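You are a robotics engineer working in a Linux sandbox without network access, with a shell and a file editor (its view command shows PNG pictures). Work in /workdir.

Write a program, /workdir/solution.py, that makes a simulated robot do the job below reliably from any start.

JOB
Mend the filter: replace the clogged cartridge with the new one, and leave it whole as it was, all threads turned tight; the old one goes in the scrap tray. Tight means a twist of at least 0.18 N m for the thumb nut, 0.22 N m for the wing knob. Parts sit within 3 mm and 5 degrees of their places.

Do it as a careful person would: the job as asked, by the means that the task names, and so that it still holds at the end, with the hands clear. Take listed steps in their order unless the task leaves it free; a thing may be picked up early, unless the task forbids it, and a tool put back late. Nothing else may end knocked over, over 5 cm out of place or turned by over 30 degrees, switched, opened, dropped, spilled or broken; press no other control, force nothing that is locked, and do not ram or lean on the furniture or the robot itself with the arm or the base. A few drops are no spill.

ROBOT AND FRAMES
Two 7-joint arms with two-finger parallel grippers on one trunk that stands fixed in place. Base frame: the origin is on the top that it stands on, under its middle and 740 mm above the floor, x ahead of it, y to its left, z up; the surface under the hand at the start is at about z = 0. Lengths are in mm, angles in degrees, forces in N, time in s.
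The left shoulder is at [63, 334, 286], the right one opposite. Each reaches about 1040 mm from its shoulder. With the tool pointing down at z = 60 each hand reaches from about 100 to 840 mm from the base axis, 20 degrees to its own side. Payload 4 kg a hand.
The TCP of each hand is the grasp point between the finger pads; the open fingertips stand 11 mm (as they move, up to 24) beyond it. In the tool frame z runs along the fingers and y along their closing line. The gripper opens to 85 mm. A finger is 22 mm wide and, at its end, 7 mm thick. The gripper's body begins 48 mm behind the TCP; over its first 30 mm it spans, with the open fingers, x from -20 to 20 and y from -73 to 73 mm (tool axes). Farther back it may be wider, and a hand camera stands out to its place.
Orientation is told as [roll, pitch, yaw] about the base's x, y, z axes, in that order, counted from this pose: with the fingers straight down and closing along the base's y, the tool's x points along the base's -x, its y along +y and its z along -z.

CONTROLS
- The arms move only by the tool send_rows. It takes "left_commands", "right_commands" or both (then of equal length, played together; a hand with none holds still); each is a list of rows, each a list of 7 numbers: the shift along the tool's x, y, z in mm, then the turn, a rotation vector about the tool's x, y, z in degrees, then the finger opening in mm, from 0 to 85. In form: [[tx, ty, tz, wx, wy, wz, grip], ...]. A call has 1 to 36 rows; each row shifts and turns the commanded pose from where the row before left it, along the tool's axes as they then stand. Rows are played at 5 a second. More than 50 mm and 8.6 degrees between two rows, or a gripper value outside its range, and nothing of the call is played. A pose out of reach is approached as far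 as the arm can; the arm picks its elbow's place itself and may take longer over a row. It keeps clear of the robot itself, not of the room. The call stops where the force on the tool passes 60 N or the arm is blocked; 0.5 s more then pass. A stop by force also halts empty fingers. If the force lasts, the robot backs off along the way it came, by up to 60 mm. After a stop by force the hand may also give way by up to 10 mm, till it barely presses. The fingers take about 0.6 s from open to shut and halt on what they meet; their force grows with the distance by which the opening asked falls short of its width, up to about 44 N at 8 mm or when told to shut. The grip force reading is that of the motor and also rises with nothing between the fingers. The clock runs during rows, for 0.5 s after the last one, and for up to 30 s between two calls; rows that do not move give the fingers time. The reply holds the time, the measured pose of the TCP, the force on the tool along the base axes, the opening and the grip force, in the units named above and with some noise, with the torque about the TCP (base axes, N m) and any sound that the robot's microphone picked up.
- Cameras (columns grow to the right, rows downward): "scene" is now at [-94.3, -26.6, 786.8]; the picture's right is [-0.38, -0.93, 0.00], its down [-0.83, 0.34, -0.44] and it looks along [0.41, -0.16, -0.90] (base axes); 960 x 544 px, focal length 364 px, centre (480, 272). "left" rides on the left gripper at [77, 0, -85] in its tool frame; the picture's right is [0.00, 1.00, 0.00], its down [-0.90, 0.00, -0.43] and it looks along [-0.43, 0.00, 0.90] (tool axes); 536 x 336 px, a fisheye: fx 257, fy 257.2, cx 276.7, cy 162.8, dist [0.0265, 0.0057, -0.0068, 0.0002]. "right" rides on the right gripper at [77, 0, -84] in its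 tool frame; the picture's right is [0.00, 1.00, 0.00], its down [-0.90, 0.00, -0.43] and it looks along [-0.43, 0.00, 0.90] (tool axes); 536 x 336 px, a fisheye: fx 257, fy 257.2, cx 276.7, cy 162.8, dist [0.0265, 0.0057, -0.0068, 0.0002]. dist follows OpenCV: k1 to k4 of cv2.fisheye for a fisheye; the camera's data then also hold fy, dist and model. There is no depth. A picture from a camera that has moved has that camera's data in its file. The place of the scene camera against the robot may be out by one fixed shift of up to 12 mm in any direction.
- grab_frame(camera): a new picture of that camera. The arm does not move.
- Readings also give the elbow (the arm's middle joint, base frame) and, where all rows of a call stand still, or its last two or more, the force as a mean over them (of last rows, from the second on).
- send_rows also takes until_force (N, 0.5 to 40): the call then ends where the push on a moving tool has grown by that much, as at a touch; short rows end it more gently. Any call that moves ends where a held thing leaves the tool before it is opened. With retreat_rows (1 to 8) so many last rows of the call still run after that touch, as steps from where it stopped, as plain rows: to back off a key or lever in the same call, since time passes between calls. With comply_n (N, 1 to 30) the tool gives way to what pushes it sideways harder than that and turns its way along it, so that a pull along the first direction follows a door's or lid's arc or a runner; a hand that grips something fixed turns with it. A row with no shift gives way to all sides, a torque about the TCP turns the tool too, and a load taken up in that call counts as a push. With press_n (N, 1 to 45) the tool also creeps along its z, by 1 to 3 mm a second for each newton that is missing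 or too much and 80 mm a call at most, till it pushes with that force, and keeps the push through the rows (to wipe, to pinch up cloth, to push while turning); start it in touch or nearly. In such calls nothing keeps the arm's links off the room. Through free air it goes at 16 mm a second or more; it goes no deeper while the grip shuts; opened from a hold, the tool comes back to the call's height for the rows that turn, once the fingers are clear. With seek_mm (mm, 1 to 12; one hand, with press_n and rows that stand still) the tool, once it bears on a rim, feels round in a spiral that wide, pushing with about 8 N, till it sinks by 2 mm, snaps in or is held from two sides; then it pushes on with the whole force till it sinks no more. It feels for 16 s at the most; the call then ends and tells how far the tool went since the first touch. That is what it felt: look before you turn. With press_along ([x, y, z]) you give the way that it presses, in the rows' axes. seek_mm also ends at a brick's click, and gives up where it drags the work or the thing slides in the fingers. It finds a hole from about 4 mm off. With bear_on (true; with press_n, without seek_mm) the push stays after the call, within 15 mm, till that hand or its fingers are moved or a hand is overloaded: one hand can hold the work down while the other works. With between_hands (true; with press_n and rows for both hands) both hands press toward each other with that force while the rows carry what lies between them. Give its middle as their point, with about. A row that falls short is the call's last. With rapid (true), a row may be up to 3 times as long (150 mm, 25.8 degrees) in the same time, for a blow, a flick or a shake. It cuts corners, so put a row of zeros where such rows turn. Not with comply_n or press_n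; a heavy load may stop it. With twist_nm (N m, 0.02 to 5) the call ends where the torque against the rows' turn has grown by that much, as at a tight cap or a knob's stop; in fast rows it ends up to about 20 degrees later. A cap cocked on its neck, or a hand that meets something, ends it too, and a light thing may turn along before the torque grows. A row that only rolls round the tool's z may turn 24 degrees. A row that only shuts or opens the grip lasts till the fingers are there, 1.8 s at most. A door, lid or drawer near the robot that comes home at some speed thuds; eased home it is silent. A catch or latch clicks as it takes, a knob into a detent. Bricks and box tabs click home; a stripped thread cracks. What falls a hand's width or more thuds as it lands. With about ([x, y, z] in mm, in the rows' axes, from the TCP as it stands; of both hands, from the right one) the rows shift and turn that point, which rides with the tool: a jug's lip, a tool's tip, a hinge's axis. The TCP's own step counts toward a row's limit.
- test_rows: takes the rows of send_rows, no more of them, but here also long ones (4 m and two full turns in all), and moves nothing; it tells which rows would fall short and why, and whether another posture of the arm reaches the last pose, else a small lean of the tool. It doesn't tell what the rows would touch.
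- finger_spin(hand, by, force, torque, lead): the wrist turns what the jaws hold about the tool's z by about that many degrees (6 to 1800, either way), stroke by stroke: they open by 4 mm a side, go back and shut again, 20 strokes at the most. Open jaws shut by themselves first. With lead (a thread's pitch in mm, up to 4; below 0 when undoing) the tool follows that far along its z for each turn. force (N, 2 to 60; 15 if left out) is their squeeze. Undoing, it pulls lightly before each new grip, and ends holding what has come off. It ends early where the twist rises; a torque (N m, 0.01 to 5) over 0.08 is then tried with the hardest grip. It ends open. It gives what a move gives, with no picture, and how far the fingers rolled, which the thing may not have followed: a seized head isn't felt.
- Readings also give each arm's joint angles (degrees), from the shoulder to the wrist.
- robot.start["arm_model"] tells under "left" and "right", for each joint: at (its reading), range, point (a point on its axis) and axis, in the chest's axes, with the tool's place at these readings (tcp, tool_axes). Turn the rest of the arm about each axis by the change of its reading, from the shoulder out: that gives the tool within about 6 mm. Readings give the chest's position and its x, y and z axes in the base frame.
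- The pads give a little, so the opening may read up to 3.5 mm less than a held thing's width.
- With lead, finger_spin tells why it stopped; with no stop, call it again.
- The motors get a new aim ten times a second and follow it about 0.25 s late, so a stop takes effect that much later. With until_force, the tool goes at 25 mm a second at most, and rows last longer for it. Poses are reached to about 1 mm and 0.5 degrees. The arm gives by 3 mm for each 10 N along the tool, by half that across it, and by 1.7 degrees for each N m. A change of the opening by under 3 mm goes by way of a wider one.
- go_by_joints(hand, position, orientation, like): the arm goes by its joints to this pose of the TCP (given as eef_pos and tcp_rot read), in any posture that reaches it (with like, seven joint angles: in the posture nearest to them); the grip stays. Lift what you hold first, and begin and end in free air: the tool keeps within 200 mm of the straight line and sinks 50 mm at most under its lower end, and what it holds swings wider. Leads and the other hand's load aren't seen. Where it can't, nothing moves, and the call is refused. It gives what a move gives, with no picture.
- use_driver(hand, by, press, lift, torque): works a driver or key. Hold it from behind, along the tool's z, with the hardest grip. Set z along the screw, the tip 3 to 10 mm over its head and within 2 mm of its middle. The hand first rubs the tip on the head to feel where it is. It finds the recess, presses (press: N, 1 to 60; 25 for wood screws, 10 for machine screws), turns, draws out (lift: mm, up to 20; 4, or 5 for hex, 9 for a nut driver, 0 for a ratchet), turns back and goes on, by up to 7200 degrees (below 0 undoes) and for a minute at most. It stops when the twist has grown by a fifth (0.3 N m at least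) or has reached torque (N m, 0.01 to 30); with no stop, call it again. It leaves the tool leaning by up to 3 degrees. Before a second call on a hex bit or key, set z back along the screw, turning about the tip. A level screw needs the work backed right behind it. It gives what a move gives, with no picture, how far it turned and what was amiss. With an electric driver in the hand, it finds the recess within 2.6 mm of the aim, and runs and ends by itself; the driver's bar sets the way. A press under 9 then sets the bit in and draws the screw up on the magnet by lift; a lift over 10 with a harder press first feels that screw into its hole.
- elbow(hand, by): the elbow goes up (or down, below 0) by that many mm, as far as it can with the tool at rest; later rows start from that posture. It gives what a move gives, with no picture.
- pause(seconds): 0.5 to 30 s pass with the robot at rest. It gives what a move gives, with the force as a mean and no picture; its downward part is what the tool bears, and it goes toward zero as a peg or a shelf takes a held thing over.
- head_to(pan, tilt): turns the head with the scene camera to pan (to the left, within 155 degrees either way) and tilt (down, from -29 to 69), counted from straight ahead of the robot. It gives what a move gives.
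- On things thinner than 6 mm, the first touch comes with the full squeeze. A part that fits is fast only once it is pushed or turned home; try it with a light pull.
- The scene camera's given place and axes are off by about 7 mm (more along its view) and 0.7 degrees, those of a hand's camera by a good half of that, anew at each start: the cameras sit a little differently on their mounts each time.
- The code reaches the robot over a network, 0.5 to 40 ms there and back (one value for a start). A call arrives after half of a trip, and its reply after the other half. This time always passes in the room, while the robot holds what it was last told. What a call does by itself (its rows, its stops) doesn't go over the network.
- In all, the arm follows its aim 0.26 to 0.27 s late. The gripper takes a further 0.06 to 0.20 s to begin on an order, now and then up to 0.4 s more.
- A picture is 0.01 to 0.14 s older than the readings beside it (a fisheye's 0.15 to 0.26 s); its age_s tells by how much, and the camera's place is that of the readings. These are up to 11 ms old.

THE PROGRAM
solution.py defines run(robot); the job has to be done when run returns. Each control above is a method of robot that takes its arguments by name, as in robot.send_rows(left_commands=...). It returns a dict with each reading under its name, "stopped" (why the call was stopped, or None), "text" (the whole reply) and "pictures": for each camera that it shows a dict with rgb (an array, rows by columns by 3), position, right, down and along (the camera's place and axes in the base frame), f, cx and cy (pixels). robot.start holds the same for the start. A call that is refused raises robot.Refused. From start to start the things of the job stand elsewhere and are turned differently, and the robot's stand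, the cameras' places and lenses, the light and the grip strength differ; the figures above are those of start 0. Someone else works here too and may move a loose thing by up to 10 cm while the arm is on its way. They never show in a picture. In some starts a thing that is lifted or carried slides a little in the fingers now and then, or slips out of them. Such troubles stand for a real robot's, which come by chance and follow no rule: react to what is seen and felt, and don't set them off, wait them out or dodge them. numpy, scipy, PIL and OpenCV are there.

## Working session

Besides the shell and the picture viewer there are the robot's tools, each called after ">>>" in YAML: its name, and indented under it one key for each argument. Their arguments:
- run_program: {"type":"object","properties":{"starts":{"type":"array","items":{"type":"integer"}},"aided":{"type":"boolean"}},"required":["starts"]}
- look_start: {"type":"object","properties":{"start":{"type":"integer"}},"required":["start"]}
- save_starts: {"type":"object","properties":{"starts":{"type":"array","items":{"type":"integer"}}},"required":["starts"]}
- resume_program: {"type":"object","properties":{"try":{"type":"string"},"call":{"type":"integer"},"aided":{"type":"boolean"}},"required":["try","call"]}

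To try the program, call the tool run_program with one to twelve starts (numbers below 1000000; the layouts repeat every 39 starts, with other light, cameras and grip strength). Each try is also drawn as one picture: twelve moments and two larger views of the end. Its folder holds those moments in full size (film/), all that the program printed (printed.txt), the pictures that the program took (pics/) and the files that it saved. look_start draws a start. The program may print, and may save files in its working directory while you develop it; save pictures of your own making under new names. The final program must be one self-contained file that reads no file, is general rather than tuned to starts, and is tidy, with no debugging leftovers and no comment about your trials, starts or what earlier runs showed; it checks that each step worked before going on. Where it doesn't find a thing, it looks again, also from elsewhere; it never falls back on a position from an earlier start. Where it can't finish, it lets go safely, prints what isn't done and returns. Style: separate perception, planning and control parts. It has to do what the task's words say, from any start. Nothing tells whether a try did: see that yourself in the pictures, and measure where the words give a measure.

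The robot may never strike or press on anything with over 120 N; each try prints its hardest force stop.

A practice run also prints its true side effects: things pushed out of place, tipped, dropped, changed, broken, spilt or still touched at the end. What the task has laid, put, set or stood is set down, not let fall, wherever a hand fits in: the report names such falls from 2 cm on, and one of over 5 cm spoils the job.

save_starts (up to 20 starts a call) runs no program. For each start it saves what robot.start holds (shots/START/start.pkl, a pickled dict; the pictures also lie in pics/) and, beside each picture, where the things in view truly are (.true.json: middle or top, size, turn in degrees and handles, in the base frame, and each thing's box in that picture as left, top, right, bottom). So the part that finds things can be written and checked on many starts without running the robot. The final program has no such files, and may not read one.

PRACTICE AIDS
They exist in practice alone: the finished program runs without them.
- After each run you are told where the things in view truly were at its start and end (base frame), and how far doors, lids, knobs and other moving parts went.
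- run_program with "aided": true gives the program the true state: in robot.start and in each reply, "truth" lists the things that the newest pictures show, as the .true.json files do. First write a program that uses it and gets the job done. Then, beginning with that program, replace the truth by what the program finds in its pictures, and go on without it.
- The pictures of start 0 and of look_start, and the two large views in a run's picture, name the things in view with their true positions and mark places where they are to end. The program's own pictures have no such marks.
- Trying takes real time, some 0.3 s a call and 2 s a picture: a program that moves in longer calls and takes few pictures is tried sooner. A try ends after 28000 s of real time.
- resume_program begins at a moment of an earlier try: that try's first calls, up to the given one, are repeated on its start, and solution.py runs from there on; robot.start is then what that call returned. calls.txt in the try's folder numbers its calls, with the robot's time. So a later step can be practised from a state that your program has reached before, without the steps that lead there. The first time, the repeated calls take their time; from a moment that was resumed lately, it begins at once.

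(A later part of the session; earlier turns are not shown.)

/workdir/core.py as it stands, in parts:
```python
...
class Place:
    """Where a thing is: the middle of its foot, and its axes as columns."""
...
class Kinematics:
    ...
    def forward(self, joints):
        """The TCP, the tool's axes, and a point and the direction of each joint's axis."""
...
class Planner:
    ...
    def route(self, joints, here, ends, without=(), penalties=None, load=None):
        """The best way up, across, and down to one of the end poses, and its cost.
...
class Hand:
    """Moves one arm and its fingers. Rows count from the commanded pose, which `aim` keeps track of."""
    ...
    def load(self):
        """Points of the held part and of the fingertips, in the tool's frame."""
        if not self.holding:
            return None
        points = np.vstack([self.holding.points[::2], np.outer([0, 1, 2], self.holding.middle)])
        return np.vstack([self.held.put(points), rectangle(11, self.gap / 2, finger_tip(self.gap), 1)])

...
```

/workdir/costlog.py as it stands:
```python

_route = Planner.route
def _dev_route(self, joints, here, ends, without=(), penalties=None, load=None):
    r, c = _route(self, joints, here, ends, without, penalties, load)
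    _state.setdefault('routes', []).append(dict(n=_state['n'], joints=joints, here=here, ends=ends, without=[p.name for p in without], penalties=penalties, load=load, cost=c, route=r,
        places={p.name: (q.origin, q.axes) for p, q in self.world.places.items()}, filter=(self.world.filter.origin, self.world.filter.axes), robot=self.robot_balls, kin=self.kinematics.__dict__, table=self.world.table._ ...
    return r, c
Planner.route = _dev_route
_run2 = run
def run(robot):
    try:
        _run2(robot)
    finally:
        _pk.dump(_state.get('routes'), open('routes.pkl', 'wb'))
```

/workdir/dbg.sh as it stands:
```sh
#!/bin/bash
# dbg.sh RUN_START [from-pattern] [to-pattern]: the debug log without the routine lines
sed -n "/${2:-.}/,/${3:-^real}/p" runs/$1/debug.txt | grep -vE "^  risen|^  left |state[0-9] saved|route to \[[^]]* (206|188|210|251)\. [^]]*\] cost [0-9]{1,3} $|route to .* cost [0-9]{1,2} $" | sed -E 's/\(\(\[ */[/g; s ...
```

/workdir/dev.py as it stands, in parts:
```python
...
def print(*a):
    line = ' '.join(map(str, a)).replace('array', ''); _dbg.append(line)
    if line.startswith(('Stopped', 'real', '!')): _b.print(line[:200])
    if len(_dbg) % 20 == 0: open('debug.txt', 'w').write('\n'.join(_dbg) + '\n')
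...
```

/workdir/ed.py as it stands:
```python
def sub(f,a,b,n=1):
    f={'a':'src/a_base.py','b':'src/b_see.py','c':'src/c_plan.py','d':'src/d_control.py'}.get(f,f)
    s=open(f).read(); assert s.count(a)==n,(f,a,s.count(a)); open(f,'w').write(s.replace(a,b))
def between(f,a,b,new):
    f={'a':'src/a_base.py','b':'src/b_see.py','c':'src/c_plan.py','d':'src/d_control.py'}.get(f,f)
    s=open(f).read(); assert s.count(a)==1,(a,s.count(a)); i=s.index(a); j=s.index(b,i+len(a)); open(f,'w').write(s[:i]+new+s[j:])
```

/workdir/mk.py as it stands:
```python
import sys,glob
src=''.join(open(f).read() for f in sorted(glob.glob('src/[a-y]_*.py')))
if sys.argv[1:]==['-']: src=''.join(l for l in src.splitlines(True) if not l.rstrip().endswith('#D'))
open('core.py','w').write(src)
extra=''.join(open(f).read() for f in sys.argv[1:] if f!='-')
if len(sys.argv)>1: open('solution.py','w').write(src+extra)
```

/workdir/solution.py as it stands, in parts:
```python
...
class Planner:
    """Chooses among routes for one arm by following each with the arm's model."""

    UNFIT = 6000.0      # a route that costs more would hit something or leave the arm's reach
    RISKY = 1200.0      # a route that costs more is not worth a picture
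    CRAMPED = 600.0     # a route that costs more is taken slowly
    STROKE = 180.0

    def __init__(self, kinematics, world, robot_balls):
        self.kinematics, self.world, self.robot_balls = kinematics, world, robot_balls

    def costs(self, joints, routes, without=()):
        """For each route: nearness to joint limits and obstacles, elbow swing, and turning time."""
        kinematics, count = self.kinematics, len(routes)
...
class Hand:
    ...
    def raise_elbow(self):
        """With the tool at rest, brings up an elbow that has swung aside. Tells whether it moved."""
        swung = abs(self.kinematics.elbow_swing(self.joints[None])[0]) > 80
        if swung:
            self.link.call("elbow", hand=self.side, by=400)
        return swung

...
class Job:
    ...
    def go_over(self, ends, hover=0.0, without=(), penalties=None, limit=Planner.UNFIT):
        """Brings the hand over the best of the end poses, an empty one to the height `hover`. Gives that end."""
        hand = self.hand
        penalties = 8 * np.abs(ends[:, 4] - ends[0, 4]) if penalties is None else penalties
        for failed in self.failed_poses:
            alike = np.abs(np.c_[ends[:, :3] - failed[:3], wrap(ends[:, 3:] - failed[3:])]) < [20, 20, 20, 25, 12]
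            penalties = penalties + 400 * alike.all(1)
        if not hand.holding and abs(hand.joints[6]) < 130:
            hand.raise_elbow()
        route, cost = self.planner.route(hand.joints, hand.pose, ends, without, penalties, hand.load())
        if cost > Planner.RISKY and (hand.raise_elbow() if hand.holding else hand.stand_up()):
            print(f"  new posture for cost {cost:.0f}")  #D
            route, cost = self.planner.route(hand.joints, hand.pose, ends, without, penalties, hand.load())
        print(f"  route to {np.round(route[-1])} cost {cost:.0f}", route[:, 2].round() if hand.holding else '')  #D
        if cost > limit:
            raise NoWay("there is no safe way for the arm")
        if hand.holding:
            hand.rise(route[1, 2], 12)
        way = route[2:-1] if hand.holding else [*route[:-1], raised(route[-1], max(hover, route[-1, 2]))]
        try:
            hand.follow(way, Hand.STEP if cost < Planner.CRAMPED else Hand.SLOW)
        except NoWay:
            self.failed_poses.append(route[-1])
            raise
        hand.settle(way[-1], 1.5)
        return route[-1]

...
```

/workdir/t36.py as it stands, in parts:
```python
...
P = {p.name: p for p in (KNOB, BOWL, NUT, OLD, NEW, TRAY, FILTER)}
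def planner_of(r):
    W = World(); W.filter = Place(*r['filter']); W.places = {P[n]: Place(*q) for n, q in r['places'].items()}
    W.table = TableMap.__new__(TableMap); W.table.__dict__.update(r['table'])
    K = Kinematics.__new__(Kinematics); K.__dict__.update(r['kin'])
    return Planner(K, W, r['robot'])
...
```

>>> run_program:
  starts: [153,148,150,151,152,154,155,156,157,158,160,161]
  aided: true

```text
start 153: the program ran to its end; ended at 868 s after 324 calls; force stops 0; side effects: none; picture: runs/055_start153/film.png
truly, at the start (base frame, mm): new cartridge middle [147.0, -40.0, 20.0], turned -125.0 degrees; filter bowl middle [215.0, 100.0, 72.0], turned -90.0 degrees; thumb nut middle [215.0, 100.0, 84.0], turned -90.0 degrees; wing knob middle [215.0, 100.0, 128.0], turned -90.0 degrees; clogged cartridge middle [215.0, 100.0, 55.0], turned -90.0 degrees; scrap tray top [270.0, -220.0, 4.0], turned -90.0 degrees; leaflet middle [544.0, 22.0, 133.0], turned -100.0 degrees; scrap tray middle [270.0, -220.0, 20.0], turned -90.0 degrees
truly, at the end (base frame, mm): new cartridge middle [215.0, 99.0, 55.0], turned -71.0 degrees; filter bowl middle [214.0, 100.0, 72.0], turned -93.0 degrees; thumb nut middle [215.0, 100.0, 84.0], turned 140.0 degrees; wing knob middle [215.0, 100.0, 128.0], turned -144.0 degrees; clogged cartridge middle [270.0, -221.0, 24.0], turned -150.0 degrees; scrap tray top [270.0, -220.0, 4.0], turned -90.0 degrees
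real time 1321 calls 324 clock 868.2 slips 0 seeks 1

start 148: the program ran to its end; ended at 761 s after 311 calls; force stops 0; side effects: none; picture: runs/055_start148/film.png
truly, at the start (base frame, mm): new cartridge middle [727.0, -284.0, 20.0], turned -24.0 degrees; filter bowl middle [600.0, -85.0, 72.0], turned 0.0 degrees; thumb nut middle [600.0, -85.0, 84.0], turned 0.0 degrees; wing knob middle [600.0, -85.0, 128.0], turned 0.0 degrees; clogged cartridge middle [600.0, -85.0, 55.0], turned 0.0 degrees; scrap tray top [920.0, -30.0, 4.0], turned 0.0 degrees; leaflet middle [621.0, 239.0, 133.0], turned 21.0 degrees
truly, at the end (base frame, mm): new cartridge middle [600.0, -85.0, 55.0], turned -2.0 degrees; filter bowl middle [601.0, -86.0, 72.0], turned 7.0 degrees; thumb nut middle [600.0, -85.0, 84.0], turned -40.0 degrees; wing knob middle [600.0, -85.0, 128.0], turned -19.0 degrees; clogged cartridge middle [922.0, -30.0, 24.0], turned 14.0 degrees; scrap tray top [920.0, -30.0, 4.0], turned 0.0 degrees
real time 1260 calls 311 clock 760.9 slips 1 seeks 0

start 150: the program ran to its end; ended at 786 s after 329 calls; force stops 0; side effects: none; picture: runs/055_start150/film.png
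truly, at the start (base frame, mm): new cartridge middle [209.0, -96.0, 20.0], turned 76.0 degrees; filter bowl middle [215.0, 50.0, 72.0], turned -90.0 degrees; thumb nut middle [215.0, 50.0, 84.0], turned -90.0 degrees; wing knob middle [215.0, 50.0, 128.0], turned -90.0 degrees; clogged cartridge middle [215.0, 50.0, 55.0], turned -90.0 degrees; scrap tray top [270.0, -270.0, 4.0], turned -90.0 degrees; leaflet middle [532.0, 139.0, 133.0], turned -95.0 degrees; scrap tray middle [270.0, -270.0, 20.0], turned -90.0 degrees
truly, at the end (base frame, mm): new cartridge middle [215.0, 51.0, 55.0], turned 75.0 degrees; filter bowl middle [214.0, 49.0, 72.0], turned 162.0 degrees; thumb nut middle [215.0, 50.0, 84.0], turned -175.0 degrees; wing knob middle [215.0, 50.0, 128.0], turned -136.0 degrees; clogged cartridge middle [269.0, -270.0, 24.0], turned -45.0 degrees; scrap tray top [270.0, -270.0, 4.0], turned -90.0 degrees
real time 1189 calls 329 clock 786.1 slips 1 seeks 0

start 151: the program ran to its end; ended at 737 s after 293 calls; force stops 0; side effects: none; picture: runs/055_start151/film.png
truly, at the start (base frame, mm): new cartridge middle [387.0, 146.0, 20.0], turned 91.0 degrees; filter bowl middle [265.0, 100.0, 72.0], turned -90.0 degrees; thumb nut middle [265.0, 100.0, 84.0], turned -90.0 degrees; wing knob middle [265.0, 100.0, 128.0], turned -90.0 degrees; clogged cartridge middle [265.0, 100.0, 55.0], turned -90.0 degrees; scrap tray top [320.0, -220.0, 4.0], turned -90.0 degrees; leaflet middle [605.0, 168.0, 133.0], turned -97.0 degrees; scrap tray middle [320.0, -220.0, 20.0], turned -90.0 degrees
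truly, at the end (base frame, mm): new cartridge middle [266.0, 100.0, 55.0], turned -118.0 degrees; filter bowl middle [265.0, 99.0, 72.0], turned -90.0 degrees; thumb nut middle [265.0, 100.0, 84.0], turned -145.0 degrees; wing knob middle [265.0, 100.0, 128.0], turned -129.0 degrees; clogged cartridge middle [321.0, -218.0, 24.0], turned -45.0 degrees; scrap tray top [320.0, -220.0, 4.0], turned -90.0 degrees
real time 1174 calls 293 clock 736.7 slips 0 seeks 0

start 152: the program ran to its end; ended at 735 s after 301 calls; force stops 0; side effects: none; picture: runs/055_start152/film.png
truly, at the start (base frame, mm): new cartridge middle [364.0, -172.0, 20.0], turned 110.0 degrees; filter bowl middle [265.0, 50.0, 72.0], turned -90.0 degrees; thumb nut middle [265.0, 50.0, 84.0], turned -90.0 degrees; wing knob middle [265.0, 50.0, 128.0], turned -90.0 degrees; clogged cartridge middle [265.0, 50.0, 55.0], turned -90.0 degrees; scrap tray top [186.0, -177.0, 4.0], turned -170.0 degrees; leaflet middle [582.0, 145.0, 133.0], turned -84.0 degrees; scrap tray middle [186.0, -177.0, 20.0], turned -170.0 degrees
truly, at the end (base frame, mm): new cartridge middle [265.0, 49.0, 55.0], turned 117.0 degrees; filter bowl middle [265.0, 49.0, 72.0], turned -75.0 degrees; thumb nut middle [265.0, 50.0, 84.0], turned -114.0 degrees; wing knob middle [265.0, 50.0, 128.0], turned -148.0 degrees; clogged cartridge middle [188.0, -178.0, 24.0], turned -34.0 degrees; scrap tray top [186.0, -177.0, 4.0], turned -170.0 degrees
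real time 1196 calls 301 clock 734.6 slips 0 seeks 2

start 154: the program ran to its end; ended at 747 s after 295 calls; force stops 0; side effects: none; picture: runs/055_start154/film.png
truly, at the start (base frame, mm): new cartridge middle [81.0, -190.0, 20.0], turned 153.0 degrees; filter bowl middle [165.0, -50.0, 72.0], turned -90.0 degrees; thumb nut middle [165.0, -50.0, 84.0], turned -90.0 degrees; wing knob middle [165.0, -50.0, 128.0], turned -90.0 degrees; clogged cartridge middle [165.0, -50.0, 55.0], turned -90.0 degrees; scrap tray top [220.0, -370.0, 4.0], turned -90.0 degrees; leaflet middle [555.0, -110.0, 133.0], turned -92.0 degrees; scrap tray middle [220.0, -370.0, 20.0], turned -90.0 degrees
truly, at the end (base frame, mm): new cartridge middle [164.0, -50.0, 55.0], turned 156.0 degrees; filter bowl middle [166.0, -50.0, 72.0], turned -120.0 degrees; thumb nut middle [165.0, -50.0, 84.0], turned -98.0 degrees; wing knob middle [165.0, -50.0, 128.0], turned -111.0 degrees; clogged cartridge middle [219.0, -370.0, 24.0], turned -60.0 degrees; scrap tray top [220.0, -370.0, 4.0], turned -90.0 degrees
real time 1188 calls 295 clock 746.6 slips 0 seeks 1

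start 155: the program ran to its end; ended at 795 s after 340 calls; force stops 0; side effects: none; picture: runs/055_start155/film.png
truly, at the start (base frame, mm): new cartridge middle [119.0, -228.0, 20.0], turned -32.0 degrees; filter bowl middle [165.0, -50.0, 72.0], turned -90.0 degrees; thumb nut middle [165.0, -50.0, 84.0], turned -90.0 degrees; wing knob middle [165.0, -50.0, 128.0], turned -90.0 degrees; clogged cartridge middle [165.0, -50.0, 55.0], turned -90.0 degrees; scrap tray top [220.0, -370.0, 4.0], turned -90.0 degrees; leaflet middle [520.0, -151.0, 133.0], turned -91.0 degrees; scrap tray middle [220.0, -370.0, 20.0], turned -90.0 degrees
truly, at the end (base frame, mm): new cartridge middle [165.0, -51.0, 55.0], turned -45.0 degrees; filter bowl middle [165.0, -50.0, 72.0], turned -44.0 degrees; thumb nut middle [165.0, -50.0, 84.0], turned 170.0 degrees; wing knob middle [165.0, -50.0, 128.0], turned -131.0 degrees; clogged cartridge middle [222.0, -367.0, 24.0], turned -60.0 degrees; scrap tray top [220.0, -370.0, 4.0], turned -90.0 degrees
real time 1299 calls 340 clock 795.2 slips 0 seeks 1

start 156: the program ran to its end; ended at 735 s after 304 calls; force stops 0; side effects: none; picture: runs/055_start156/film.png
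truly, at the start (base frame, mm): new cartridge middle [389.0, -147.0, 20.0], turned -105.0 degrees; filter bowl middle [215.0, 0.0, 72.0], turned -90.0 degrees; thumb nut middle [215.0, 0.0, 84.0], turned -90.0 degrees; wing knob middle [215.0, 0.0, 128.0], turned -90.0 degrees; clogged cartridge middle [215.0, 0.0, 55.0], turned -90.0 degrees; scrap tray top [270.0, -320.0, 4.0], turned -90.0 degrees; leaflet middle [579.0, -115.0, 133.0], turned -89.0 degrees; scrap tray middle [270.0, -320.0, 20.0], turned -90.0 degrees
truly, at the end (base frame, mm): new cartridge middle [214.0, -1.0, 55.0], turned 125.0 degrees; filter bowl middle [214.0, -1.0, 72.0], turned -90.0 degrees; thumb nut middle [215.0, 0.0, 84.0], turned -101.0 degrees; wing knob middle [215.0, 0.0, 128.0], turned -118.0 degrees; clogged cartridge middle [268.0, -320.0, 24.0], turned -60.0 degrees; scrap tray top [270.0, -320.0, 4.0], turned -90.0 degrees
real time 1107 calls 304 clock 735.3 slips 0 seeks 0

start 157: the program ran to its end; ended at 736 s after 285 calls; force stops 0; side effects: none; picture: runs/055_start157/film.png
truly, at the start (base frame, mm): new cartridge middle [139.0, -63.0, 20.0], turned -36.0 degrees; filter bowl middle [215.0, 100.0, 72.0], turned -90.0 degrees; thumb nut middle [215.0, 100.0, 84.0], turned -90.0 degrees; wing knob middle [215.0, 100.0, 128.0], turned -90.0 degrees; clogged cartridge middle [215.0, 100.0, 55.0], turned -90.0 degrees; scrap tray top [270.0, -220.0, 4.0], turned -90.0 degrees; leaflet middle [528.0, 110.0, 133.0], turned -92.0 degrees; scrap tray middle [270.0, -220.0, 20.0], turned -90.0 degrees
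truly, at the end (base frame, mm): new cartridge middle [215.0, 99.0, 55.0], turned 9.0 degrees; filter bowl middle [216.0, 100.0, 72.0], turned -90.0 degrees; thumb nut middle [215.0, 100.0, 84.0], turned -159.0 degrees; wing knob middle [215.0, 100.0, 128.0], turned -106.0 degrees; clogged cartridge middle [273.0, -220.0, 24.0], turned -165.0 degrees; scrap tray top [270.0, -220.0, 4.0], turned -90.0 degrees
real time 1124 calls 285 clock 735.9 slips 0 seeks 1

start 158: the program ran to its end; ended at 740 s after 295 calls; force stops 0; side effects: none; picture: runs/055_start158/film.png
truly, at the start (base frame, mm): new cartridge middle [299.0, -164.0, 20.0], turned -22.0 degrees; filter bowl middle [215.0, 0.0, 72.0], turned -90.0 degrees; thumb nut middle [215.0, 0.0, 84.0], turned -90.0 degrees; wing knob middle [215.0, 0.0, 128.0], turned -90.0 degrees; clogged cartridge middle [215.0, 0.0, 55.0], turned -90.0 degrees; scrap tray top [270.0, -320.0, 4.0], turned -90.0 degrees; leaflet middle [631.0, 102.0, 133.0], turned -99.0 degrees; scrap tray middle [270.0, -320.0, 20.0], turned -90.0 degrees
truly, at the end (base frame, mm): new cartridge middle [215.0, -1.0, 55.0], turned -36.0 degrees; filter bowl middle [215.0, 0.0, 72.0], turned -119.0 degrees; thumb nut middle [215.0, 0.0, 84.0], turned -143.0 degrees; wing knob middle [215.0, 0.0, 128.0], turned -104.0 degrees; clogged cartridge middle [270.0, -318.0, 24.0], turned -60.0 degrees; scrap tray top [270.0, -320.0, 4.0], turned -90.0 degrees
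real time 1235 calls 295 clock 739.7 slips 0 seeks 0

start 160: the program ran to its end; ended at 730 s after 280 calls; force stops 0; side effects: none; picture: runs/055_start160/film.png
truly, at the start (base frame, mm): new cartridge middle [162.0, -46.0, 20.0], turned -128.0 degrees; filter bowl middle [165.0, 100.0, 72.0], turned -90.0 degrees; thumb nut middle [165.0, 100.0, 84.0], turned -90.0 degrees; wing knob middle [165.0, 100.0, 128.0], turned -90.0 degrees; clogged cartridge middle [165.0, 100.0, 55.0], turned -90.0 degrees; scrap tray top [220.0, -220.0, 4.0], turned -90.0 degrees; leaflet middle [586.0, 111.0, 133.0], turned -89.0 degrees; scrap tray middle [220.0, -220.0, 20.0], turned -90.0 degrees
truly, at the end (base frame, mm): new cartridge middle [165.0, 101.0, 55.0], turned -105.0 degrees; filter bowl middle [166.0, 100.0, 72.0], turned -89.0 degrees; thumb nut middle [165.0, 100.0, 84.0], turned -8.0 degrees; wing knob middle [165.0, 100.0, 128.0], turned -96.0 degrees; clogged cartridge middle [222.0, -218.0, 24.0], turned 29.0 degrees; scrap tray top [220.0, -220.0, 4.0], turned -90.0 degrees
real time 1114 calls 280 clock 729.6 slips 0 seeks 0

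start 161: the program ran to its end; ended at 707 s after 270 calls; force stops 0; side effects: none; picture: runs/055_start161/film.png
truly, at the start (base frame, mm): new cartridge middle [137.0, -60.0, 20.0], turned -26.0 degrees; filter bowl middle [215.0, 100.0, 72.0], turned -90.0 degrees; thumb nut middle [215.0, 100.0, 84.0], turned -90.0 degrees; wing knob middle [215.0, 100.0, 128.0], turned -90.0 degrees; clogged cartridge middle [215.0, 100.0, 55.0], turned -90.0 degrees; scrap tray top [270.0, -220.0, 4.0], turned -90.0 degrees; leaflet middle [554.0, 130.0, 133.0], turned -103.0 degrees; scrap tray middle [270.0, -220.0, 20.0], turned -90.0 degrees
truly, at the end (base frame, mm): new cartridge middle [215.0, 99.0, 55.0], turned 7.0 degrees; filter bowl middle [215.0, 100.0, 72.0], turned -75.0 degrees; thumb nut middle [215.0, 100.0, 84.0], turned -175.0 degrees; wing knob middle [215.0, 100.0, 128.0], turned -90.0 degrees; clogged cartridge middle [271.0, -220.0, 24.0], turned -165.0 degrees; scrap tray top [270.0, -220.0, 4.0], turned -90.0 degrees
real time 1191 calls 270 clock 706.9 slips 0 seeks 0
```

```bash
cd /workdir; for s in 153 148 150 151 152 154 155 156 157 158 160 161; do grep -E "route to .* cost [0-9]{4}|new posture|no safe|fell short|stopped on|slipped|caught|off aim" runs/055_start$s/debug.txt | cut -c1-120 | sed "s/^/$s /"; done; echo; W=150 ./dbg.sh 055_start153 | head -70
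```

```text
153   new posture for cost 1500
153   route to [  66.  -77.   27. -231.    0.] cost 1310 
153   route to [ 215.   99.   62. -270.   35.] cost 1129 [ 27.  95. 149. 172. 196. 198. 198. 198.  62.]
153     [call 198] right off aim 65.8 mm 0.8 deg, 7 rows, q [-104.7  -48.1 -175.1   47.     8.4  117.5 -158.9]
153     [call 199] right off aim 62.2 mm 1.3 deg, 4 rows, q [-103.6  -47.6 -171.9   46.9    6.6  117.4 -157.5]
153     [call 200] right off aim 59.2 mm 1.4 deg, 4 rows, q [-104.7  -47.2 -174.9   47.1    8.3  117.6 -158.7]
153     [call 201] right off aim 56.7 mm 1.5 deg, 3 rows, q [-104.5  -46.9 -174.6   47.3    8.2  117.7 -158.6]
153   new posture for cost 2766
148   the bowl slipped from the fingers
150   the bowl slipped from the fingers

find the filter (0 s)
 scene: scrap tray [ 291. -231.] 0.91
 scene: new cartridge [172. -51.] 0.85
 filter [214.9 99.4] knob 90.4 mount [ 1.9 -4.1 -3.2 0.3 0.3 0.4] 0.92
 scene: scrap tray [ 263. -216.] 0.91
 scene: new cartridge [143. -36.] 0.85
take off the wing knob (49 s)
 [call 55 t=159.6] in hand wing knob: off [-0.6 -0.4 -0.6] tilt 0 tcp z 189.9 gap 20.0
 route to [ 273. -60. 27. -105. 0.] cost 95
take off the bowl (173 s)
 [call 73 t=189.1] in hand filter bowl: off [ 0.6 -0.2 0.1] tilt 0 tcp z 158.4 gap 32.7
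 route to [ 337. 245. 100. -105. 0.] cost 6
take off the thumb nut (202 s)
 [call 112 t=306.5] in hand thumb nut: off [-0.8 -0.1 0.3] tilt 0 tcp z 151.8 gap 23.6
 route to [ 93. 144. 29. -165. 0.] cost 156
put the clogged cartridge in the scrap tray (321 s)
 find: scrap tray [ 270.6 -219.7] 0.96
 [call 129 t=343.7] in hand clogged cartridge: off [ 0.3 -0.3 0.1] tilt 0 tcp z 92.2 gap 56.2
 route to [ 271. -220. 31. -270. 35.] cost 84
 find: scrap tray [ 270.7 -220. ] 0.95
fit the new cartridge (368 s)
 route to [143. -36. 27. 32. 35.] cost 146 
 hand: new cartridge [[147.7, -39.8], 0.93), [147.7, -39.8], 0.93)]
 [call 144 t=383.9] MOVED new cartridge: [147.0, -40.0, 20.0] -> [66.0, -77.0, 20.0] tilt 0 yaw -121.0 [148.4 -40.1 68.1]
 hand: new cartridge [[147.7, -39.8], 0.0)]
 inspect: new cartridge [[66., -77., 20.], 1, 0.93), [66., -77., 20.], 1, 0.92)
 new posture for cost 1500
 route to [ 66. -77. 27. -231. 0.] cost 1310 
 [call 170 t=465.7] in hand new cartridge: off [-0.7 0.2 -0.2] tilt 0 tcp z 57.1 gap 55.4
 route to [ 345. 98. 28. -135. -0.] cost 189
 route to [ 345. 99. 27. -225. 35.] cost 639 
 hand: new cartridge [[343.5, 97.7], 0.98), [343.5, 97.7], 0.98)]
 hand: new cartridge [[343.7, 97.6], 0.99), [343.7, 97.6], 0.99)]
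 route to [ 215. 99. 62. -270. 35.] cost 1129
 new cartridge stops -0.2 over its place
turn the thumb nut tight (518 s)
 [call 198 send_rows] stopped=None heard=None ['right hand out of reach, approached as far as the arm can: row 4 (row 4: joint 3, 6 at its end (1 is a
 [call 198] right off aim 65.8 mm 0.8 deg, 7 rows, q [-104.7 -48.1 -175.1 47. 8.4 117.5 -158.9]
 [call 199 send_rows] stopped=None heard=None ['right hand out of reach, approached as far as the arm can: row 1 (row 1: joint 6 at its end (1 is at t
 [call 199] right off aim 62.2 mm 1.3 deg, 4 rows, q [-103.6 -47.6 -171.9 46.9 6.6 117.4 -157.5]
 [call 200 send_rows] stopped=None heard=None ['right hand out of reach, approached as far as the arm can: row 1 (row 1: joint 3, 6 at its end (1 is a
 [call 200] right off aim 59.2 mm 1.4 deg, 4 rows, q [-104.7 -47.2 -174.9 47.1 8.3 117.6 -158.7]
 [call 201 send_rows] stopped=None heard=None ['right hand out of reach, approached as far as the arm can: row 1 (row 1: joint 3, 6 at its end (1 is a
 [call 201] right off aim 56.7 mm 1.5 deg, 3 rows, q [-104.5 -46.9 -174.6 47.3 8.2 117.7 -158.6]
 new posture for cost 2766
 hand: thumb nut [[92.9, 144.1], 0.94), [92.8, 144.1], 0.94)]
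 hand: thumb nut [[93.1, 143.8], 0.95), [93.2, 143.8], 0.95)]
 route to [215. 99. 112. -75. 0.] cost 12
 [call 216 t=553.2] in hand thumb nut: off [ 0.2 -0.6 -0.5] tilt 0 tcp z 74.9 gap 25.4
 thumb nut stops 8.9 over its place
 thumb nut stops -1.2 over its place
 tight True 0.47 after 4 gap 23.6 [-0. -0.1 -0. ]
fit the bowl (683 s)
 hand: bowl [[337.3, 244.4], 0.95), [337.3, 244.4], 0.95)]
 hand: bowl [[337.7, 244.5], 0.89), [337.7, 244.5], 0.89)]
 route to [215. 99. 127. -90. 0.] cost 7
 [call 267 t=704.4] in hand filter bowl: off [0.1 0.8 0.6] tilt 0 tcp z 145.4 gap 34.2
 bowl stops 1.7 over its place
 [call 273 send_rows] stopped=stopped in row 4 (right hand): it sank and bears again, or is held from two sides;  heard=None []
 bowl stops 1.8 over its place
turn the wing knob tight (726 s)
 hand: wing knob [[271. , -62.1], 0.74), [271. , -62.1], 0.74)]
 hand: wing knob [[270.9, -61.8], 0.68), [270.9, -61.8], 0.68)]
 route to [ 215. 99. 150. -105. 0.] cost 7
 [call 286 t=741.0] in hand wing knob: off [ 0.3 0.1 -0.6] tilt 0 tcp z 74.4 gap 20.0
 wing knob stops -0.2 over its place
 tight True 0.61 after 50 gap 18.6 [-0. -0.1 -0.1]
draw back (861 s)
real time 1321 calls 324 clock 868.2 slips 0 seeks 1
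```

```bash
cd /workdir && W=150 ./dbg.sh 055_start155 | head -80
```

```text
find the filter (0 s)
 scene: scrap tray [ 188. -379.] 0.95
 scene: new cartridge [ 88. -236.] 0.93
 filter [164.7 -50.4] knob 90.2 mount [ 5.1 -0.1 -0.4 0.3 0.1 0.4] 0.95
 scene: scrap tray [ 212. -373.] 0.95
 scene: new cartridge [ 112. -230.] 0.93
take off the wing knob (53 s)
 [call 62 t=172.0] in hand wing knob: off [-0.5 -0.5 0.1] tilt 1 tcp z 189.6 gap 19.4
 route to [ 223. -210. 27. -300. 0.] cost 142
take off the bowl (185 s)
 [call 80 t=201.3] in hand filter bowl: off [-0.2 -0.3 0.6] tilt 0 tcp z 158.3 gap 34.2
 route to [ 299. 112. 99. -225. 0.] cost 18
take off the thumb nut (215 s)
 [call 124 t=322.7] in hand thumb nut: off [-0.8 -0.1 -0.8] tilt 0 tcp z 150.7 gap 23.8
 route to [ 295. -51. 29. -210. 0.] cost 22
put the clogged cartridge in the scrap tray (336 s)
 find: scrap tray [ 220.8 -369.2] 0.98
 [call 147 t=363.7] in hand clogged cartridge: off [-0.1 0. -1.1] tilt 0 tcp z 92.5 gap 54.5
 route to [ 221. -369. 31. 75. 35.] cost 180
 find: scrap tray [ 221. -369.7] 0.96
fit the new cartridge (390 s)
 route to [ 112. -230. 27. 43. 35.] cost 134 
 hand: new cartridge [[119.2, -228.3], 0.95), [119.2, -228.3], 0.95)]
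 hand: new cartridge [[119.2, -228.4], 1.0), [119.2, -228.4], 0.99)]
 route to [164. -51. 62. 30. 35.] cost 66
 [call 177 t=413.4] in hand new cartridge: off [ 0.3 -0.2 -0.1] tilt 0 tcp z 75.1 gap 54.3
 new cartridge stops 7.4 over its place
 [call 185 send_rows] stopped=stopped in row 4 (left hand): it sank and bears again, or is held from two sides;  heard=None []
 new cartridge stops 0.0 over its place
turn the thumb nut tight (430 s)
 hand: thumb nut [[293.3, -50.4], 0.95), [293.3, -50.4], 0.95)]
 [call 192 t=440.9] MOVED thumb nut: [294.0, -50.0, 10.0] -> [273.0, -128.0, 10.0] tilt 0 yaw -101.0 [293.1 -49.1 47.7]
 hand: thumb nut [[293.3, -50.4], 0.0)]
 inspect: thumb nut [[274., -128., 10.], 1, 0.86), [274., -128., 10.], 1, 0.86)
 [call 219 t=495.6] in hand thumb nut: off [ 0.2 -0.8 0.4] tilt 0 tcp z 60.1 gap 24.8
 route to [ 165. -50. 112. -240. 0.] cost 12
 thumb nut stops 0.3 over its place
 tight True 0.47 after 5 gap 23.7 [ 0. -0. 0.2]
fit the bowl (609 s)
 hand: bowl [[301.9, 109.1], 0.92), [301.9, 109.1], 0.91)]
 hand: bowl [[301.3, 109. ], 0.9), [301.4, 108.9], 0.89)]
 route to [ 165. -51. 128. -225. 0.] cost 15
 [call 277 t=631.9] in hand filter bowl: off [-0.1 -0.8 0.2] tilt 0 tcp z 146.8 gap 34.2
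 bowl stops 0.2 over its place
turn the wing knob tight (645 s)
 hand: wing knob [[224.5, -209.7], 0.84), [224.5, -209.7], 0.84)]
 hand: wing knob [[224. , -209.9], 0.91), [224. , -209.9], 0.91)]
 route to [165. -50. 150. 90. 0.] cost 15
 [call 301 t=666.3] in hand wing knob: off [-1.1 1. -0.5] tilt 0 tcp z 75.6 gap 20.1
 wing knob stops -0.1 over its place
 tight True 0.63 after 23 gap 18.8 [-0. -0. -0.1]
draw back (787 s)
real time 1299 calls 340 clock 795.2 slips 0 seeks 1
```

```bash
cd /workdir && python3 mk.py && python3 - <<'EOF'
from t36 import *
R = pickle.load(open('runs/055_start153/routes.pkl', 'rb'))
for i, r in enumerate(R):
    if 135 < r['n'] < 210: print(i, r['n'], r['joints'], r['here'], '->', r['route'][-1], round(r['cost']), r['load'] is not None)
EOF
sed -n '145,205p' runs/055_start153/calls.txt | tr '\n' ';'
```

```text
21 139 [  75.7   34.8   16.1   80.     7.7   97.4 -151.1] [ 270.6  -27.1  251.4 -270.    35. ] -> [142.9 -36.3  27.   31.5  35. ] 146 False
22 146 [ 43.9  46.  -20.8 104.8  -3.   62.  150.8] [147.7 -39.8  68.   31.5  35. ] -> [135.3   6.6 206.  -75.    0. ] 21 False
23 149 [ 72.9  12.4  -5.1 112.8   1.3  54.9  26.6] [135.3   6.6 206.  -75.    0. ] -> [ 189.3  -15.8  206.  -150.     0. ] 17 False
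24 152 [ 73.7  11.6   7.4 113.8  -1.6  54.9 -35.7] [ 189.3  -15.8  206.  -150.    -0. ] -> [ 99.7 -39.8 206.    0.    0. ] 47 False
25 155 [ 67.4   6.7 -15.8 120.3   2.1  53.6  95.6] [ 99.7 -39.8 206.    0.    0. ] -> [  66.2  -77.3   27.4 -231.4    0. ] 1500 False
26 157 [ 4.5 -5.1  3.8 60.1  0.8 85.  -0.7] [ 480.1 -329.4  647.7 -180.2   39.9] -> [  66.2  -77.3   27.4 -231.4    0. ] 1310 False
27 170 [ -53.2  -35.7 -120.1  139.9  -59.9   36.2  -69.3] [  66.2  -77.3   57.4 -231.4    0. ] -> [215.7 268.7  27.7 -75.   -0.4] 555 True
28 170 [ -53.2  -35.7 -120.1  139.9  -59.9   36.2  -69.3] [  66.2  -77.3   57.4 -231.4    0. ] -> [ 344.7   98.4   27.7 -135.    -0.4] 189 True
29 170 [ -53.2  -35.7 -120.1  139.9  -59.9   36.2  -69.3] [  66.2  -77.3   57.4 -231.4    0. ] -> [ 344.7   98.4   27.7 -135.    -0.4] 189 True
30 177 [-118.7  -43.1 -167.5   89.8  -11.2   48.8    0.5] [ 344.1   98.5   72.  -134.9   -0.4] -> [ 344.9   99.4   27.  -225.    35. ] 639 False
31 188 [ -81.5  -70.8 -123.    76.6  -21.8   63.6  -96.3] [ 343.7   97.6   27.  -225.    35. ] -> [ 214.9   99.4   62.2 -270.    35. ] 1129 True
32 197 [ -84.2  -63.3 -117.3   56.9  -28.4  109.9 -134.1] [ 215.3   99.8  180.  -269.9   35.2] -> [  92.8  143.8   29.  -195.     0. ] 2766 False
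33 202 [-5.6 -5.1 -4.8 60.2 -0.7 84.7  0.2] [ 479.5 -328.4  647.6 -180.3   40.1] -> [ 92.8 143.8  29.  -15.    0. ] 39 False
145 384.9 s pause;146 384.9 s grab_frame;147 393.1 s send_rows;148 394.1 s pause;149 394.1 s grab_frame;150 399.8 s send_rows;151 400.8 s pause;152 400.9 s grab_frame;153 407.9 s send_rows;154 409.0 s pause;155 409.0 s grab_frame;156 427.4 s send_rows;157 433.0 s go_by_joints;158 444.2 s send_rows;159 447.1 s send_rows;160 447.9 s send_rows;161 448.7 s send_rows;162 449.4 s send_rows;163 450.2 s send_rows;164 458.0 s send_rows;165 459.5 s send_rows;166 460.3 s send_rows;167 461.1 s send_rows;168 461.8 s send_rows;169 463.5 s send_rows;170 465.7 s send_rows;171 469.0 s send_rows;172 473.0 s send_rows;173 473.7 s send_rows;174 477.2 s send_rows;175 478.4 s send_rows;176 479.9 s send_rows;177 481.6 s elbow;178 488.5 s send_rows;179 489.5 s pause;180 489.5 s grab_frame;181 492.0 s send_rows;182 493.0 s pause;183 493.0 s grab_frame;184 494.1 s send_rows;185 496.9 s send_rows;186 497.6 s send_rows;187 498.4 s send_rows;188 500.1 s send_rows;189 502.9 s send_rows;190 507.1 s send_rows;191 509.5 s send_rows;192 510.3 s send_rows;193 511.0 s send_rows;194 511.8 s send_rows;195 514.5 s send_rows;196 515.7 s send_rows;197 517.6 s send_rows;198 520.9 s send_rows;199 521.7 s send_rows;200 522.4 s send_rows;201 523.2 s send_rows;202 531.9 s go_by_joints;203 538.8 s send_rows;204 539.6 s send_rows;205 540.6 s pause;
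```

```bash
cd /workdir && cat > t41.py <<'EOF'
from t36 import *
import glob
UP = np.array(Hand.UP); n = 0
for f in sorted(glob.glob('runs/*/routes.pkl')):
    R = pickle.load(open(f, 'rb'))
    table = [r['table'] for r in R if r['table'] is not None][-1]
    for r in R[9:]:
        if r['load'] is None:
            n += 1
            if r['cost'] > 400:
                r['table'] = table; pl = planner_of(r)
                tcp, axes, _, _ = pl.kinematics.forward(UP[None]); here = Place(tcp[0], axes[0]).tool_pose
                c = pl.route(UP, here, r['ends'], tuple(P[x] for x in r['without']), r['penalties'])[1]
                print(f[5:-11], r['n'], r['route'][-1], r['without'], round(r['cost']), 'from UP', round(c))
print(n)
EOF
python3 t41.py
```

```text
048_start93 145 [203.1 -24.   27.  -40.7  35. ] ['new cartridge'] 474 from UP 497
055_start153 155 [  66.2  -77.3   27.4 -231.4    0. ] ['new cartridge'] 1500 from UP 1284
055_start153 157 [  66.2  -77.3   27.4 -231.4    0. ] ['new cartridge'] 1310 from UP 1284
055_start153 177 [ 344.9   99.4   27.  -225.    35. ] ['new cartridge'] 639 from UP 211
055_start153 197 [  92.8  143.8   29.  -195.     0. ] ['thumb nut'] 2766 from UP 39
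055_start160 121 [ 165.8  100.    62.  -119.9   35. ] ['filter'] 801 from UP 125
338
```

```bash
cd /workdir && python3 - <<'EOF'
from ed import *
sub('d', 'if cost > Planner.RISKY and (hand.raise_elbow()', 'if cost > Planner.CRAMPED and (hand.raise_elbow()')
sub('c', '# a route that costs more is taken slowly', '# a route that costs more calls for a new posture, and is taken slowly')
EOF
python3 mk.py - && cp solution.py solution_v6.py && awk 'length>120' solution.py | head; python3 mk.py dev.py costlog.py
```

```text
(no output)
```

>>> run_program:
  starts: [162,163,164,165,166,167,168,169,170,171,172,173]
  aided: true

```text
start 162: the program ran to its end; ended at 822 s after 327 calls; force stops 0; side effects: none; picture: runs/056_start162/film.png
truly, at the start (base frame, mm): new cartridge middle [659.0, 60.0, 20.0], turned -165.0 degrees; filter bowl middle [600.0, -85.0, 72.0], turned 0.0 degrees; thumb nut middle [600.0, -85.0, 84.0], turned 0.0 degrees; wing knob middle [600.0, -85.0, 128.0], turned 0.0 degrees; clogged cartridge middle [600.0, -85.0, 55.0], turned 0.0 degrees; scrap tray top [920.0, -30.0, 4.0], turned 0.0 degrees; leaflet middle [544.0, 310.0, 133.0], turned -16.0 degrees
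truly, at the end (base frame, mm): new cartridge middle [601.0, -85.0, 55.0], turned -158.0 degrees; filter bowl middle [600.0, -85.0, 72.0], turned -1.0 degrees; thumb nut middle [600.0, -85.0, 84.0], turned -9.0 degrees; wing knob middle [600.0, -85.0, 128.0], turned -40.0 degrees; clogged cartridge middle [920.0, -29.0, 24.0], turned 35.0 degrees; scrap tray top [920.0, -30.0, 4.0], turned 0.0 degrees
real time 1055 calls 327 clock 822.0 slips 0 seeks 3

start 163: the program ran to its end; ended at 726 s after 291 calls; force stops 0; side effects: none; picture: runs/056_start163/film.png
truly, at the start (base frame, mm): new cartridge middle [58.0, 94.0, 20.0], turned -90.0 degrees; filter bowl middle [215.0, 100.0, 72.0], turned -90.0 degrees; thumb nut middle [215.0, 100.0, 84.0], turned -90.0 degrees; wing knob middle [215.0, 100.0, 128.0], turned -90.0 degrees; clogged cartridge middle [215.0, 100.0, 55.0], turned -90.0 degrees; scrap tray top [270.0, -220.0, 4.0], turned -90.0 degrees; leaflet middle [533.0, 171.0, 133.0], turned -96.0 degrees; scrap tray middle [270.0, -220.0, 20.0], turned -90.0 degrees
truly, at the end (base frame, mm): new cartridge middle [215.0, 100.0, 55.0], turned -96.0 degrees; filter bowl middle [214.0, 100.0, 72.0], turned -105.0 degrees; thumb nut middle [215.0, 100.0, 84.0], turned -84.0 degrees; wing knob middle [215.0, 100.0, 128.0], turned -138.0 degrees; clogged cartridge middle [269.0, -221.0, 24.0], turned -46.0 degrees; scrap tray top [270.0, -220.0, 4.0], turned -90.0 degrees
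real time 927 calls 291 clock 726.5 slips 0 seeks 0

start 164: the program ran to its end; ended at 900 s after 345 calls; force stops 0; side effects: none; picture: runs/056_start164/film.png
truly, at the start (base frame, mm): new cartridge middle [35.0, -210.0, 20.0], turned -168.0 degrees; filter bowl middle [215.0, 0.0, 72.0], turned -90.0 degrees; thumb nut middle [215.0, 0.0, 84.0], turned -90.0 degrees; wing knob middle [215.0, 0.0, 128.0], turned -90.0 degrees; clogged cartridge middle [215.0, 0.0, 55.0], turned -90.0 degrees; scrap tray top [280.0, -228.0, 4.0], turned 98.0 degrees; leaflet middle [588.0, -34.0, 133.0], turned -85.0 degrees
truly, at the end (base frame, mm): new cartridge middle [214.0, 0.0, 55.0], turned 89.0 degrees; filter bowl middle [215.0, -1.0, 72.0], turned -88.0 degrees; thumb nut middle [215.0, 0.0, 84.0], turned -97.0 degrees; wing knob middle [215.0, 0.0, 128.0], turned -150.0 degrees; clogged cartridge middle [281.0, -225.0, 24.0], turned 37.0 degrees; scrap tray top [280.0, -228.0, 4.0], turned 98.0 degrees
real time 1094 calls 345 clock 899.5 slips 3 seeks 0

start 165: the program ran to its end; ended at 819 s after 323 calls; force stops 0; side effects: none; picture: runs/056_start165/film.png
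truly, at the start (base frame, mm): new cartridge middle [309.0, -149.0, 20.0], turned -89.0 degrees; filter bowl middle [185.0, -200.0, 72.0], turned 90.0 degrees; thumb nut middle [185.0, -200.0, 84.0], turned 90.0 degrees; wing knob middle [185.0, -200.0, 128.0], turned 90.0 degrees; clogged cartridge middle [185.0, -200.0, 55.0], turned 90.0 degrees; scrap tray top [130.0, 120.0, 4.0], turned 90.0 degrees
truly, at the end (base frame, mm): new cartridge middle [186.0, -200.0, 55.0], turned 100.0 degrees; filter bowl middle [184.0, -200.0, 72.0], turned 115.0 degrees; thumb nut middle [185.0, -200.0, 84.0], turned 7.0 degrees; wing knob middle [185.0, -200.0, 128.0], turned 45.0 degrees; clogged cartridge middle [132.0, 120.0, 24.0], turned 33.0 degrees; scrap tray top [130.0, 120.0, 4.0], turned 90.0 degrees
real time 1004 calls 323 clock 819.3 slips 0 seeks 1

start 166: the program ran to its end; ended at 744 s after 291 calls; force stops 0; side effects: none; picture: runs/056_start166/film.png
truly, at the start (base frame, mm): new cartridge middle [167.0, -74.0, 20.0], turned -125.0 degrees; filter bowl middle [215.0, 100.0, 72.0], turned -90.0 degrees; thumb nut middle [215.0, 100.0, 84.0], turned -90.0 degrees; wing knob middle [215.0, 100.0, 128.0], turned -90.0 degrees; clogged cartridge middle [215.0, 100.0, 55.0], turned -90.0 degrees; scrap tray top [270.0, -220.0, 4.0], turned -90.0 degrees; leaflet middle [626.0, -6.0, 133.0], turned -89.0 degrees; scrap tray middle [270.0, -220.0, 20.0], turned -90.0 degrees
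truly, at the end (base frame, mm): new cartridge middle [214.0, 100.0, 55.0], turned -117.0 degrees; filter bowl middle [215.0, 99.0, 72.0], turned -105.0 degrees; thumb nut middle [215.0, 100.0, 84.0], turned -84.0 degrees; wing knob middle [215.0, 100.0, 128.0], turned -75.0 degrees; clogged cartridge middle [272.0, -219.0, 24.0], turned 28.0 degrees; scrap tray top [270.0, -220.0, 4.0], turned -90.0 degrees
real time 973 calls 291 clock 743.5 slips 0 seeks 0

start 167: the program ran to its end; ended at 733 s after 295 calls; force stops 0; side effects: none; picture: runs/056_start167/film.png
truly, at the start (base frame, mm): new cartridge middle [384.0, 38.0, 20.0], turned 104.0 degrees; filter bowl middle [215.0, 50.0, 72.0], turned -90.0 degrees; thumb nut middle [215.0, 50.0, 84.0], turned -90.0 degrees; wing knob middle [215.0, 50.0, 128.0], turned -90.0 degrees; clogged cartridge middle [215.0, 50.0, 55.0], turned -90.0 degrees; scrap tray top [227.0, -198.0, 4.0], turned -77.0 degrees; leaflet middle [581.0, 72.0, 133.0], turned -91.0 degrees; scrap tray middle [227.0, -198.0, 20.0], turned -77.0 degrees
truly, at the end (base frame, mm): new cartridge middle [215.0, 49.0, 55.0], turned -76.0 degrees; filter bowl middle [214.0, 50.0, 72.0], turned -75.0 degrees; thumb nut middle [215.0, 50.0, 84.0], turned -161.0 degrees; wing knob middle [215.0, 50.0, 128.0], turned -75.0 degrees; clogged cartridge middle [226.0, -197.0, 24.0], turned 43.0 degrees; scrap tray top [227.0, -198.0, 4.0], turned -77.0 degrees
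real time 904 calls 295 clock 733.1 slips 0 seeks 0

start 168: the program ran to its end; ended at 872 s after 331 calls; force stops 0; side effects: none; picture: runs/056_start168/film.png
truly, at the start (base frame, mm): new cartridge middle [167.0, -74.0, 20.0], turned -11.0 degrees; filter bowl middle [215.0, 100.0, 72.0], turned -90.0 degrees; thumb nut middle [215.0, 100.0, 84.0], turned -90.0 degrees; wing knob middle [215.0, 100.0, 128.0], turned -90.0 degrees; clogged cartridge middle [215.0, 100.0, 55.0], turned -90.0 degrees; scrap tray top [270.0, -220.0, 4.0], turned -90.0 degrees; scrap tray middle [270.0, -220.0, 20.0], turned -90.0 degrees; leaflet middle [601.0, -6.0, 133.0], turned -92.0 degrees
truly, at the end (base frame, mm): new cartridge middle [214.0, 100.0, 55.0], turned 30.0 degrees; filter bowl middle [215.0, 101.0, 72.0], turned -105.0 degrees; thumb nut middle [215.0, 100.0, 84.0], turned 99.0 degrees; wing knob middle [215.0, 100.0, 128.0], turned -75.0 degrees; clogged cartridge middle [271.0, -220.0, 24.0], turned -45.0 degrees; scrap tray top [270.0, -220.0, 4.0], turned -90.0 degrees
real time 1128 calls 331 clock 872.0 slips 1 seeks 0

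start 169: the program ran to its end; ended at 769 s after 320 calls; force stops 0; side effects: none; picture: runs/056_start169/film.png
truly, at the start (base frame, mm): new cartridge middle [285.0, -148.0, 20.0], turned -102.0 degrees; filter bowl middle [215.0, 0.0, 72.0], turned -90.0 degrees; thumb nut middle [215.0, 0.0, 84.0], turned -90.0 degrees; wing knob middle [215.0, 0.0, 128.0], turned -90.0 degrees; clogged cartridge middle [215.0, 0.0, 55.0], turned -90.0 degrees; scrap tray top [270.0, -320.0, 4.0], turned -90.0 degrees; leaflet middle [638.0, 24.0, 133.0], turned -96.0 degrees; scrap tray middle [270.0, -320.0, 20.0], turned -90.0 degrees
truly, at the end (base frame, mm): new cartridge middle [214.0, 0.0, 55.0], turned -90.0 degrees; filter bowl middle [216.0, 0.0, 72.0], turned -90.0 degrees; thumb nut middle [215.0, 0.0, 84.0], turned -128.0 degrees; wing knob middle [215.0, 0.0, 128.0], turned -94.0 degrees; clogged cartridge middle [270.0, -320.0, 24.0], turned -60.0 degrees; scrap tray top [270.0, -320.0, 4.0], turned -90.0 degrees
real time 961 calls 320 clock 768.7 slips 0 seeks 0

start 170: the program ran to its end; ended at 873 s after 362 calls; force stops 0; side effects: none; picture: runs/056_start170/film.png
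truly, at the start (base frame, mm): new cartridge middle [240.0, -137.0, 20.0], turned -27.0 degrees; filter bowl middle [265.0, 50.0, 72.0], turned -90.0 degrees; thumb nut middle [265.0, 50.0, 84.0], turned -90.0 degrees; wing knob middle [265.0, 50.0, 128.0], turned -90.0 degrees; clogged cartridge middle [265.0, 50.0, 55.0], turned -90.0 degrees; scrap tray top [320.0, -270.0, 4.0], turned -90.0 degrees; scrap tray middle [320.0, -270.0, 20.0], turned -90.0 degrees; leaflet middle [698.0, 54.0, 133.0], turned -94.0 degrees
truly, at the end (base frame, mm): new cartridge middle [265.0, 49.0, 55.0], turned -38.0 degrees; filter bowl middle [266.0, 50.0, 72.0], turned -91.0 degrees; thumb nut middle [265.0, 50.0, 84.0], turned -160.0 degrees; wing knob middle [265.0, 50.0, 128.0], turned -80.0 degrees; clogged cartridge middle [321.0, -269.0, 24.0], turned -60.0 degrees; scrap tray top [320.0, -270.0, 4.0], turned -90.0 degrees
real time 1079 calls 362 clock 873.1 slips 2 seeks 1

start 171: the program ran to its end; ended at 712 s after 278 calls; force stops 0; side effects: none; picture: runs/056_start171/film.png
truly, at the start (base frame, mm): new cartridge middle [202.0, -28.0, 20.0], turned -132.0 degrees; filter bowl middle [115.0, 150.0, 72.0], turned -90.0 degrees; thumb nut middle [115.0, 150.0, 84.0], turned -90.0 degrees; wing knob middle [115.0, 150.0, 128.0], turned -90.0 degrees; clogged cartridge middle [115.0, 150.0, 55.0], turned -90.0 degrees; scrap tray top [170.0, -170.0, 4.0], turned -90.0 degrees; leaflet middle [424.0, 239.0, 133.0], turned -87.0 degrees
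truly, at the end (base frame, mm): new cartridge middle [115.0, 150.0, 55.0], turned -154.0 degrees; filter bowl middle [116.0, 150.0, 72.0], turned -104.0 degrees; thumb nut middle [115.0, 150.0, 84.0], turned -102.0 degrees; wing knob middle [115.0, 150.0, 128.0], turned -73.0 degrees; clogged cartridge middle [171.0, -170.0, 24.0], turned -30.0 degrees; scrap tray top [170.0, -170.0, 4.0], turned -90.0 degrees
real time 860 calls 278 clock 711.6 slips 0 seeks 0

start 172: the program ran to its end; ended at 844 s after 332 calls; force stops 0; side effects: none; picture: runs/056_start172/film.png
truly, at the start (base frame, mm): new cartridge middle [338.0, 36.0, 20.0], turned 179.0 degrees; filter bowl middle [215.0, 100.0, 72.0], turned -90.0 degrees; thumb nut middle [215.0, 100.0, 84.0], turned -90.0 degrees; wing knob middle [215.0, 100.0, 128.0], turned -90.0 degrees; clogged cartridge middle [215.0, 100.0, 55.0], turned -90.0 degrees; scrap tray top [270.0, -220.0, 4.0], turned -90.0 degrees; scrap tray middle [270.0, -220.0, 20.0], turned -90.0 degrees; leaflet middle [560.0, 77.0, 133.0], turned -93.0 degrees
truly, at the end (base frame, mm): new cartridge middle [215.0, 101.0, 55.0], turned -145.0 degrees; filter bowl middle [215.0, 101.0, 72.0], turned -90.0 degrees; thumb nut middle [215.0, 100.0, 84.0], turned 92.0 degrees; wing knob middle [215.0, 100.0, 128.0], turned -119.0 degrees; clogged cartridge middle [271.0, -219.0, 24.0], turned -165.0 degrees; scrap tray top [270.0, -220.0, 4.0], turned -90.0 degrees
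real time 1059 calls 332 clock 843.6 slips 1 seeks 2

start 173: the program ran to its end; ended at 785 s after 313 calls; force stops 0; side effects: none; picture: runs/056_start173/film.png
truly, at the start (base frame, mm): new cartridge middle [110.0, 2.0, 20.0], turned 128.0 degrees; filter bowl middle [265.0, 50.0, 72.0], turned -90.0 degrees; thumb nut middle [265.0, 50.0, 84.0], turned -90.0 degrees; wing knob middle [265.0, 50.0, 128.0], turned -90.0 degrees; clogged cartridge middle [265.0, 50.0, 55.0], turned -90.0 degrees; scrap tray top [320.0, -270.0, 4.0], turned -90.0 degrees; scrap tray middle [320.0, -270.0, 20.0], turned -90.0 degrees; leaflet middle [618.0, 91.0, 133.0], turned -103.0 degrees
truly, at the end (base frame, mm): new cartridge middle [265.0, 51.0, 55.0], turned 44.0 degrees; filter bowl middle [265.0, 50.0, 72.0], turned -22.0 degrees; thumb nut middle [265.0, 50.0, 84.0], turned -111.0 degrees; wing knob middle [265.0, 50.0, 128.0], turned -121.0 degrees; clogged cartridge middle [319.0, -268.0, 24.0], turned 90.0 degrees; scrap tray top [320.0, -270.0, 4.0], turned -90.0 degrees
real time 959 calls 313 clock 785.3 slips 1 seeks 0
```

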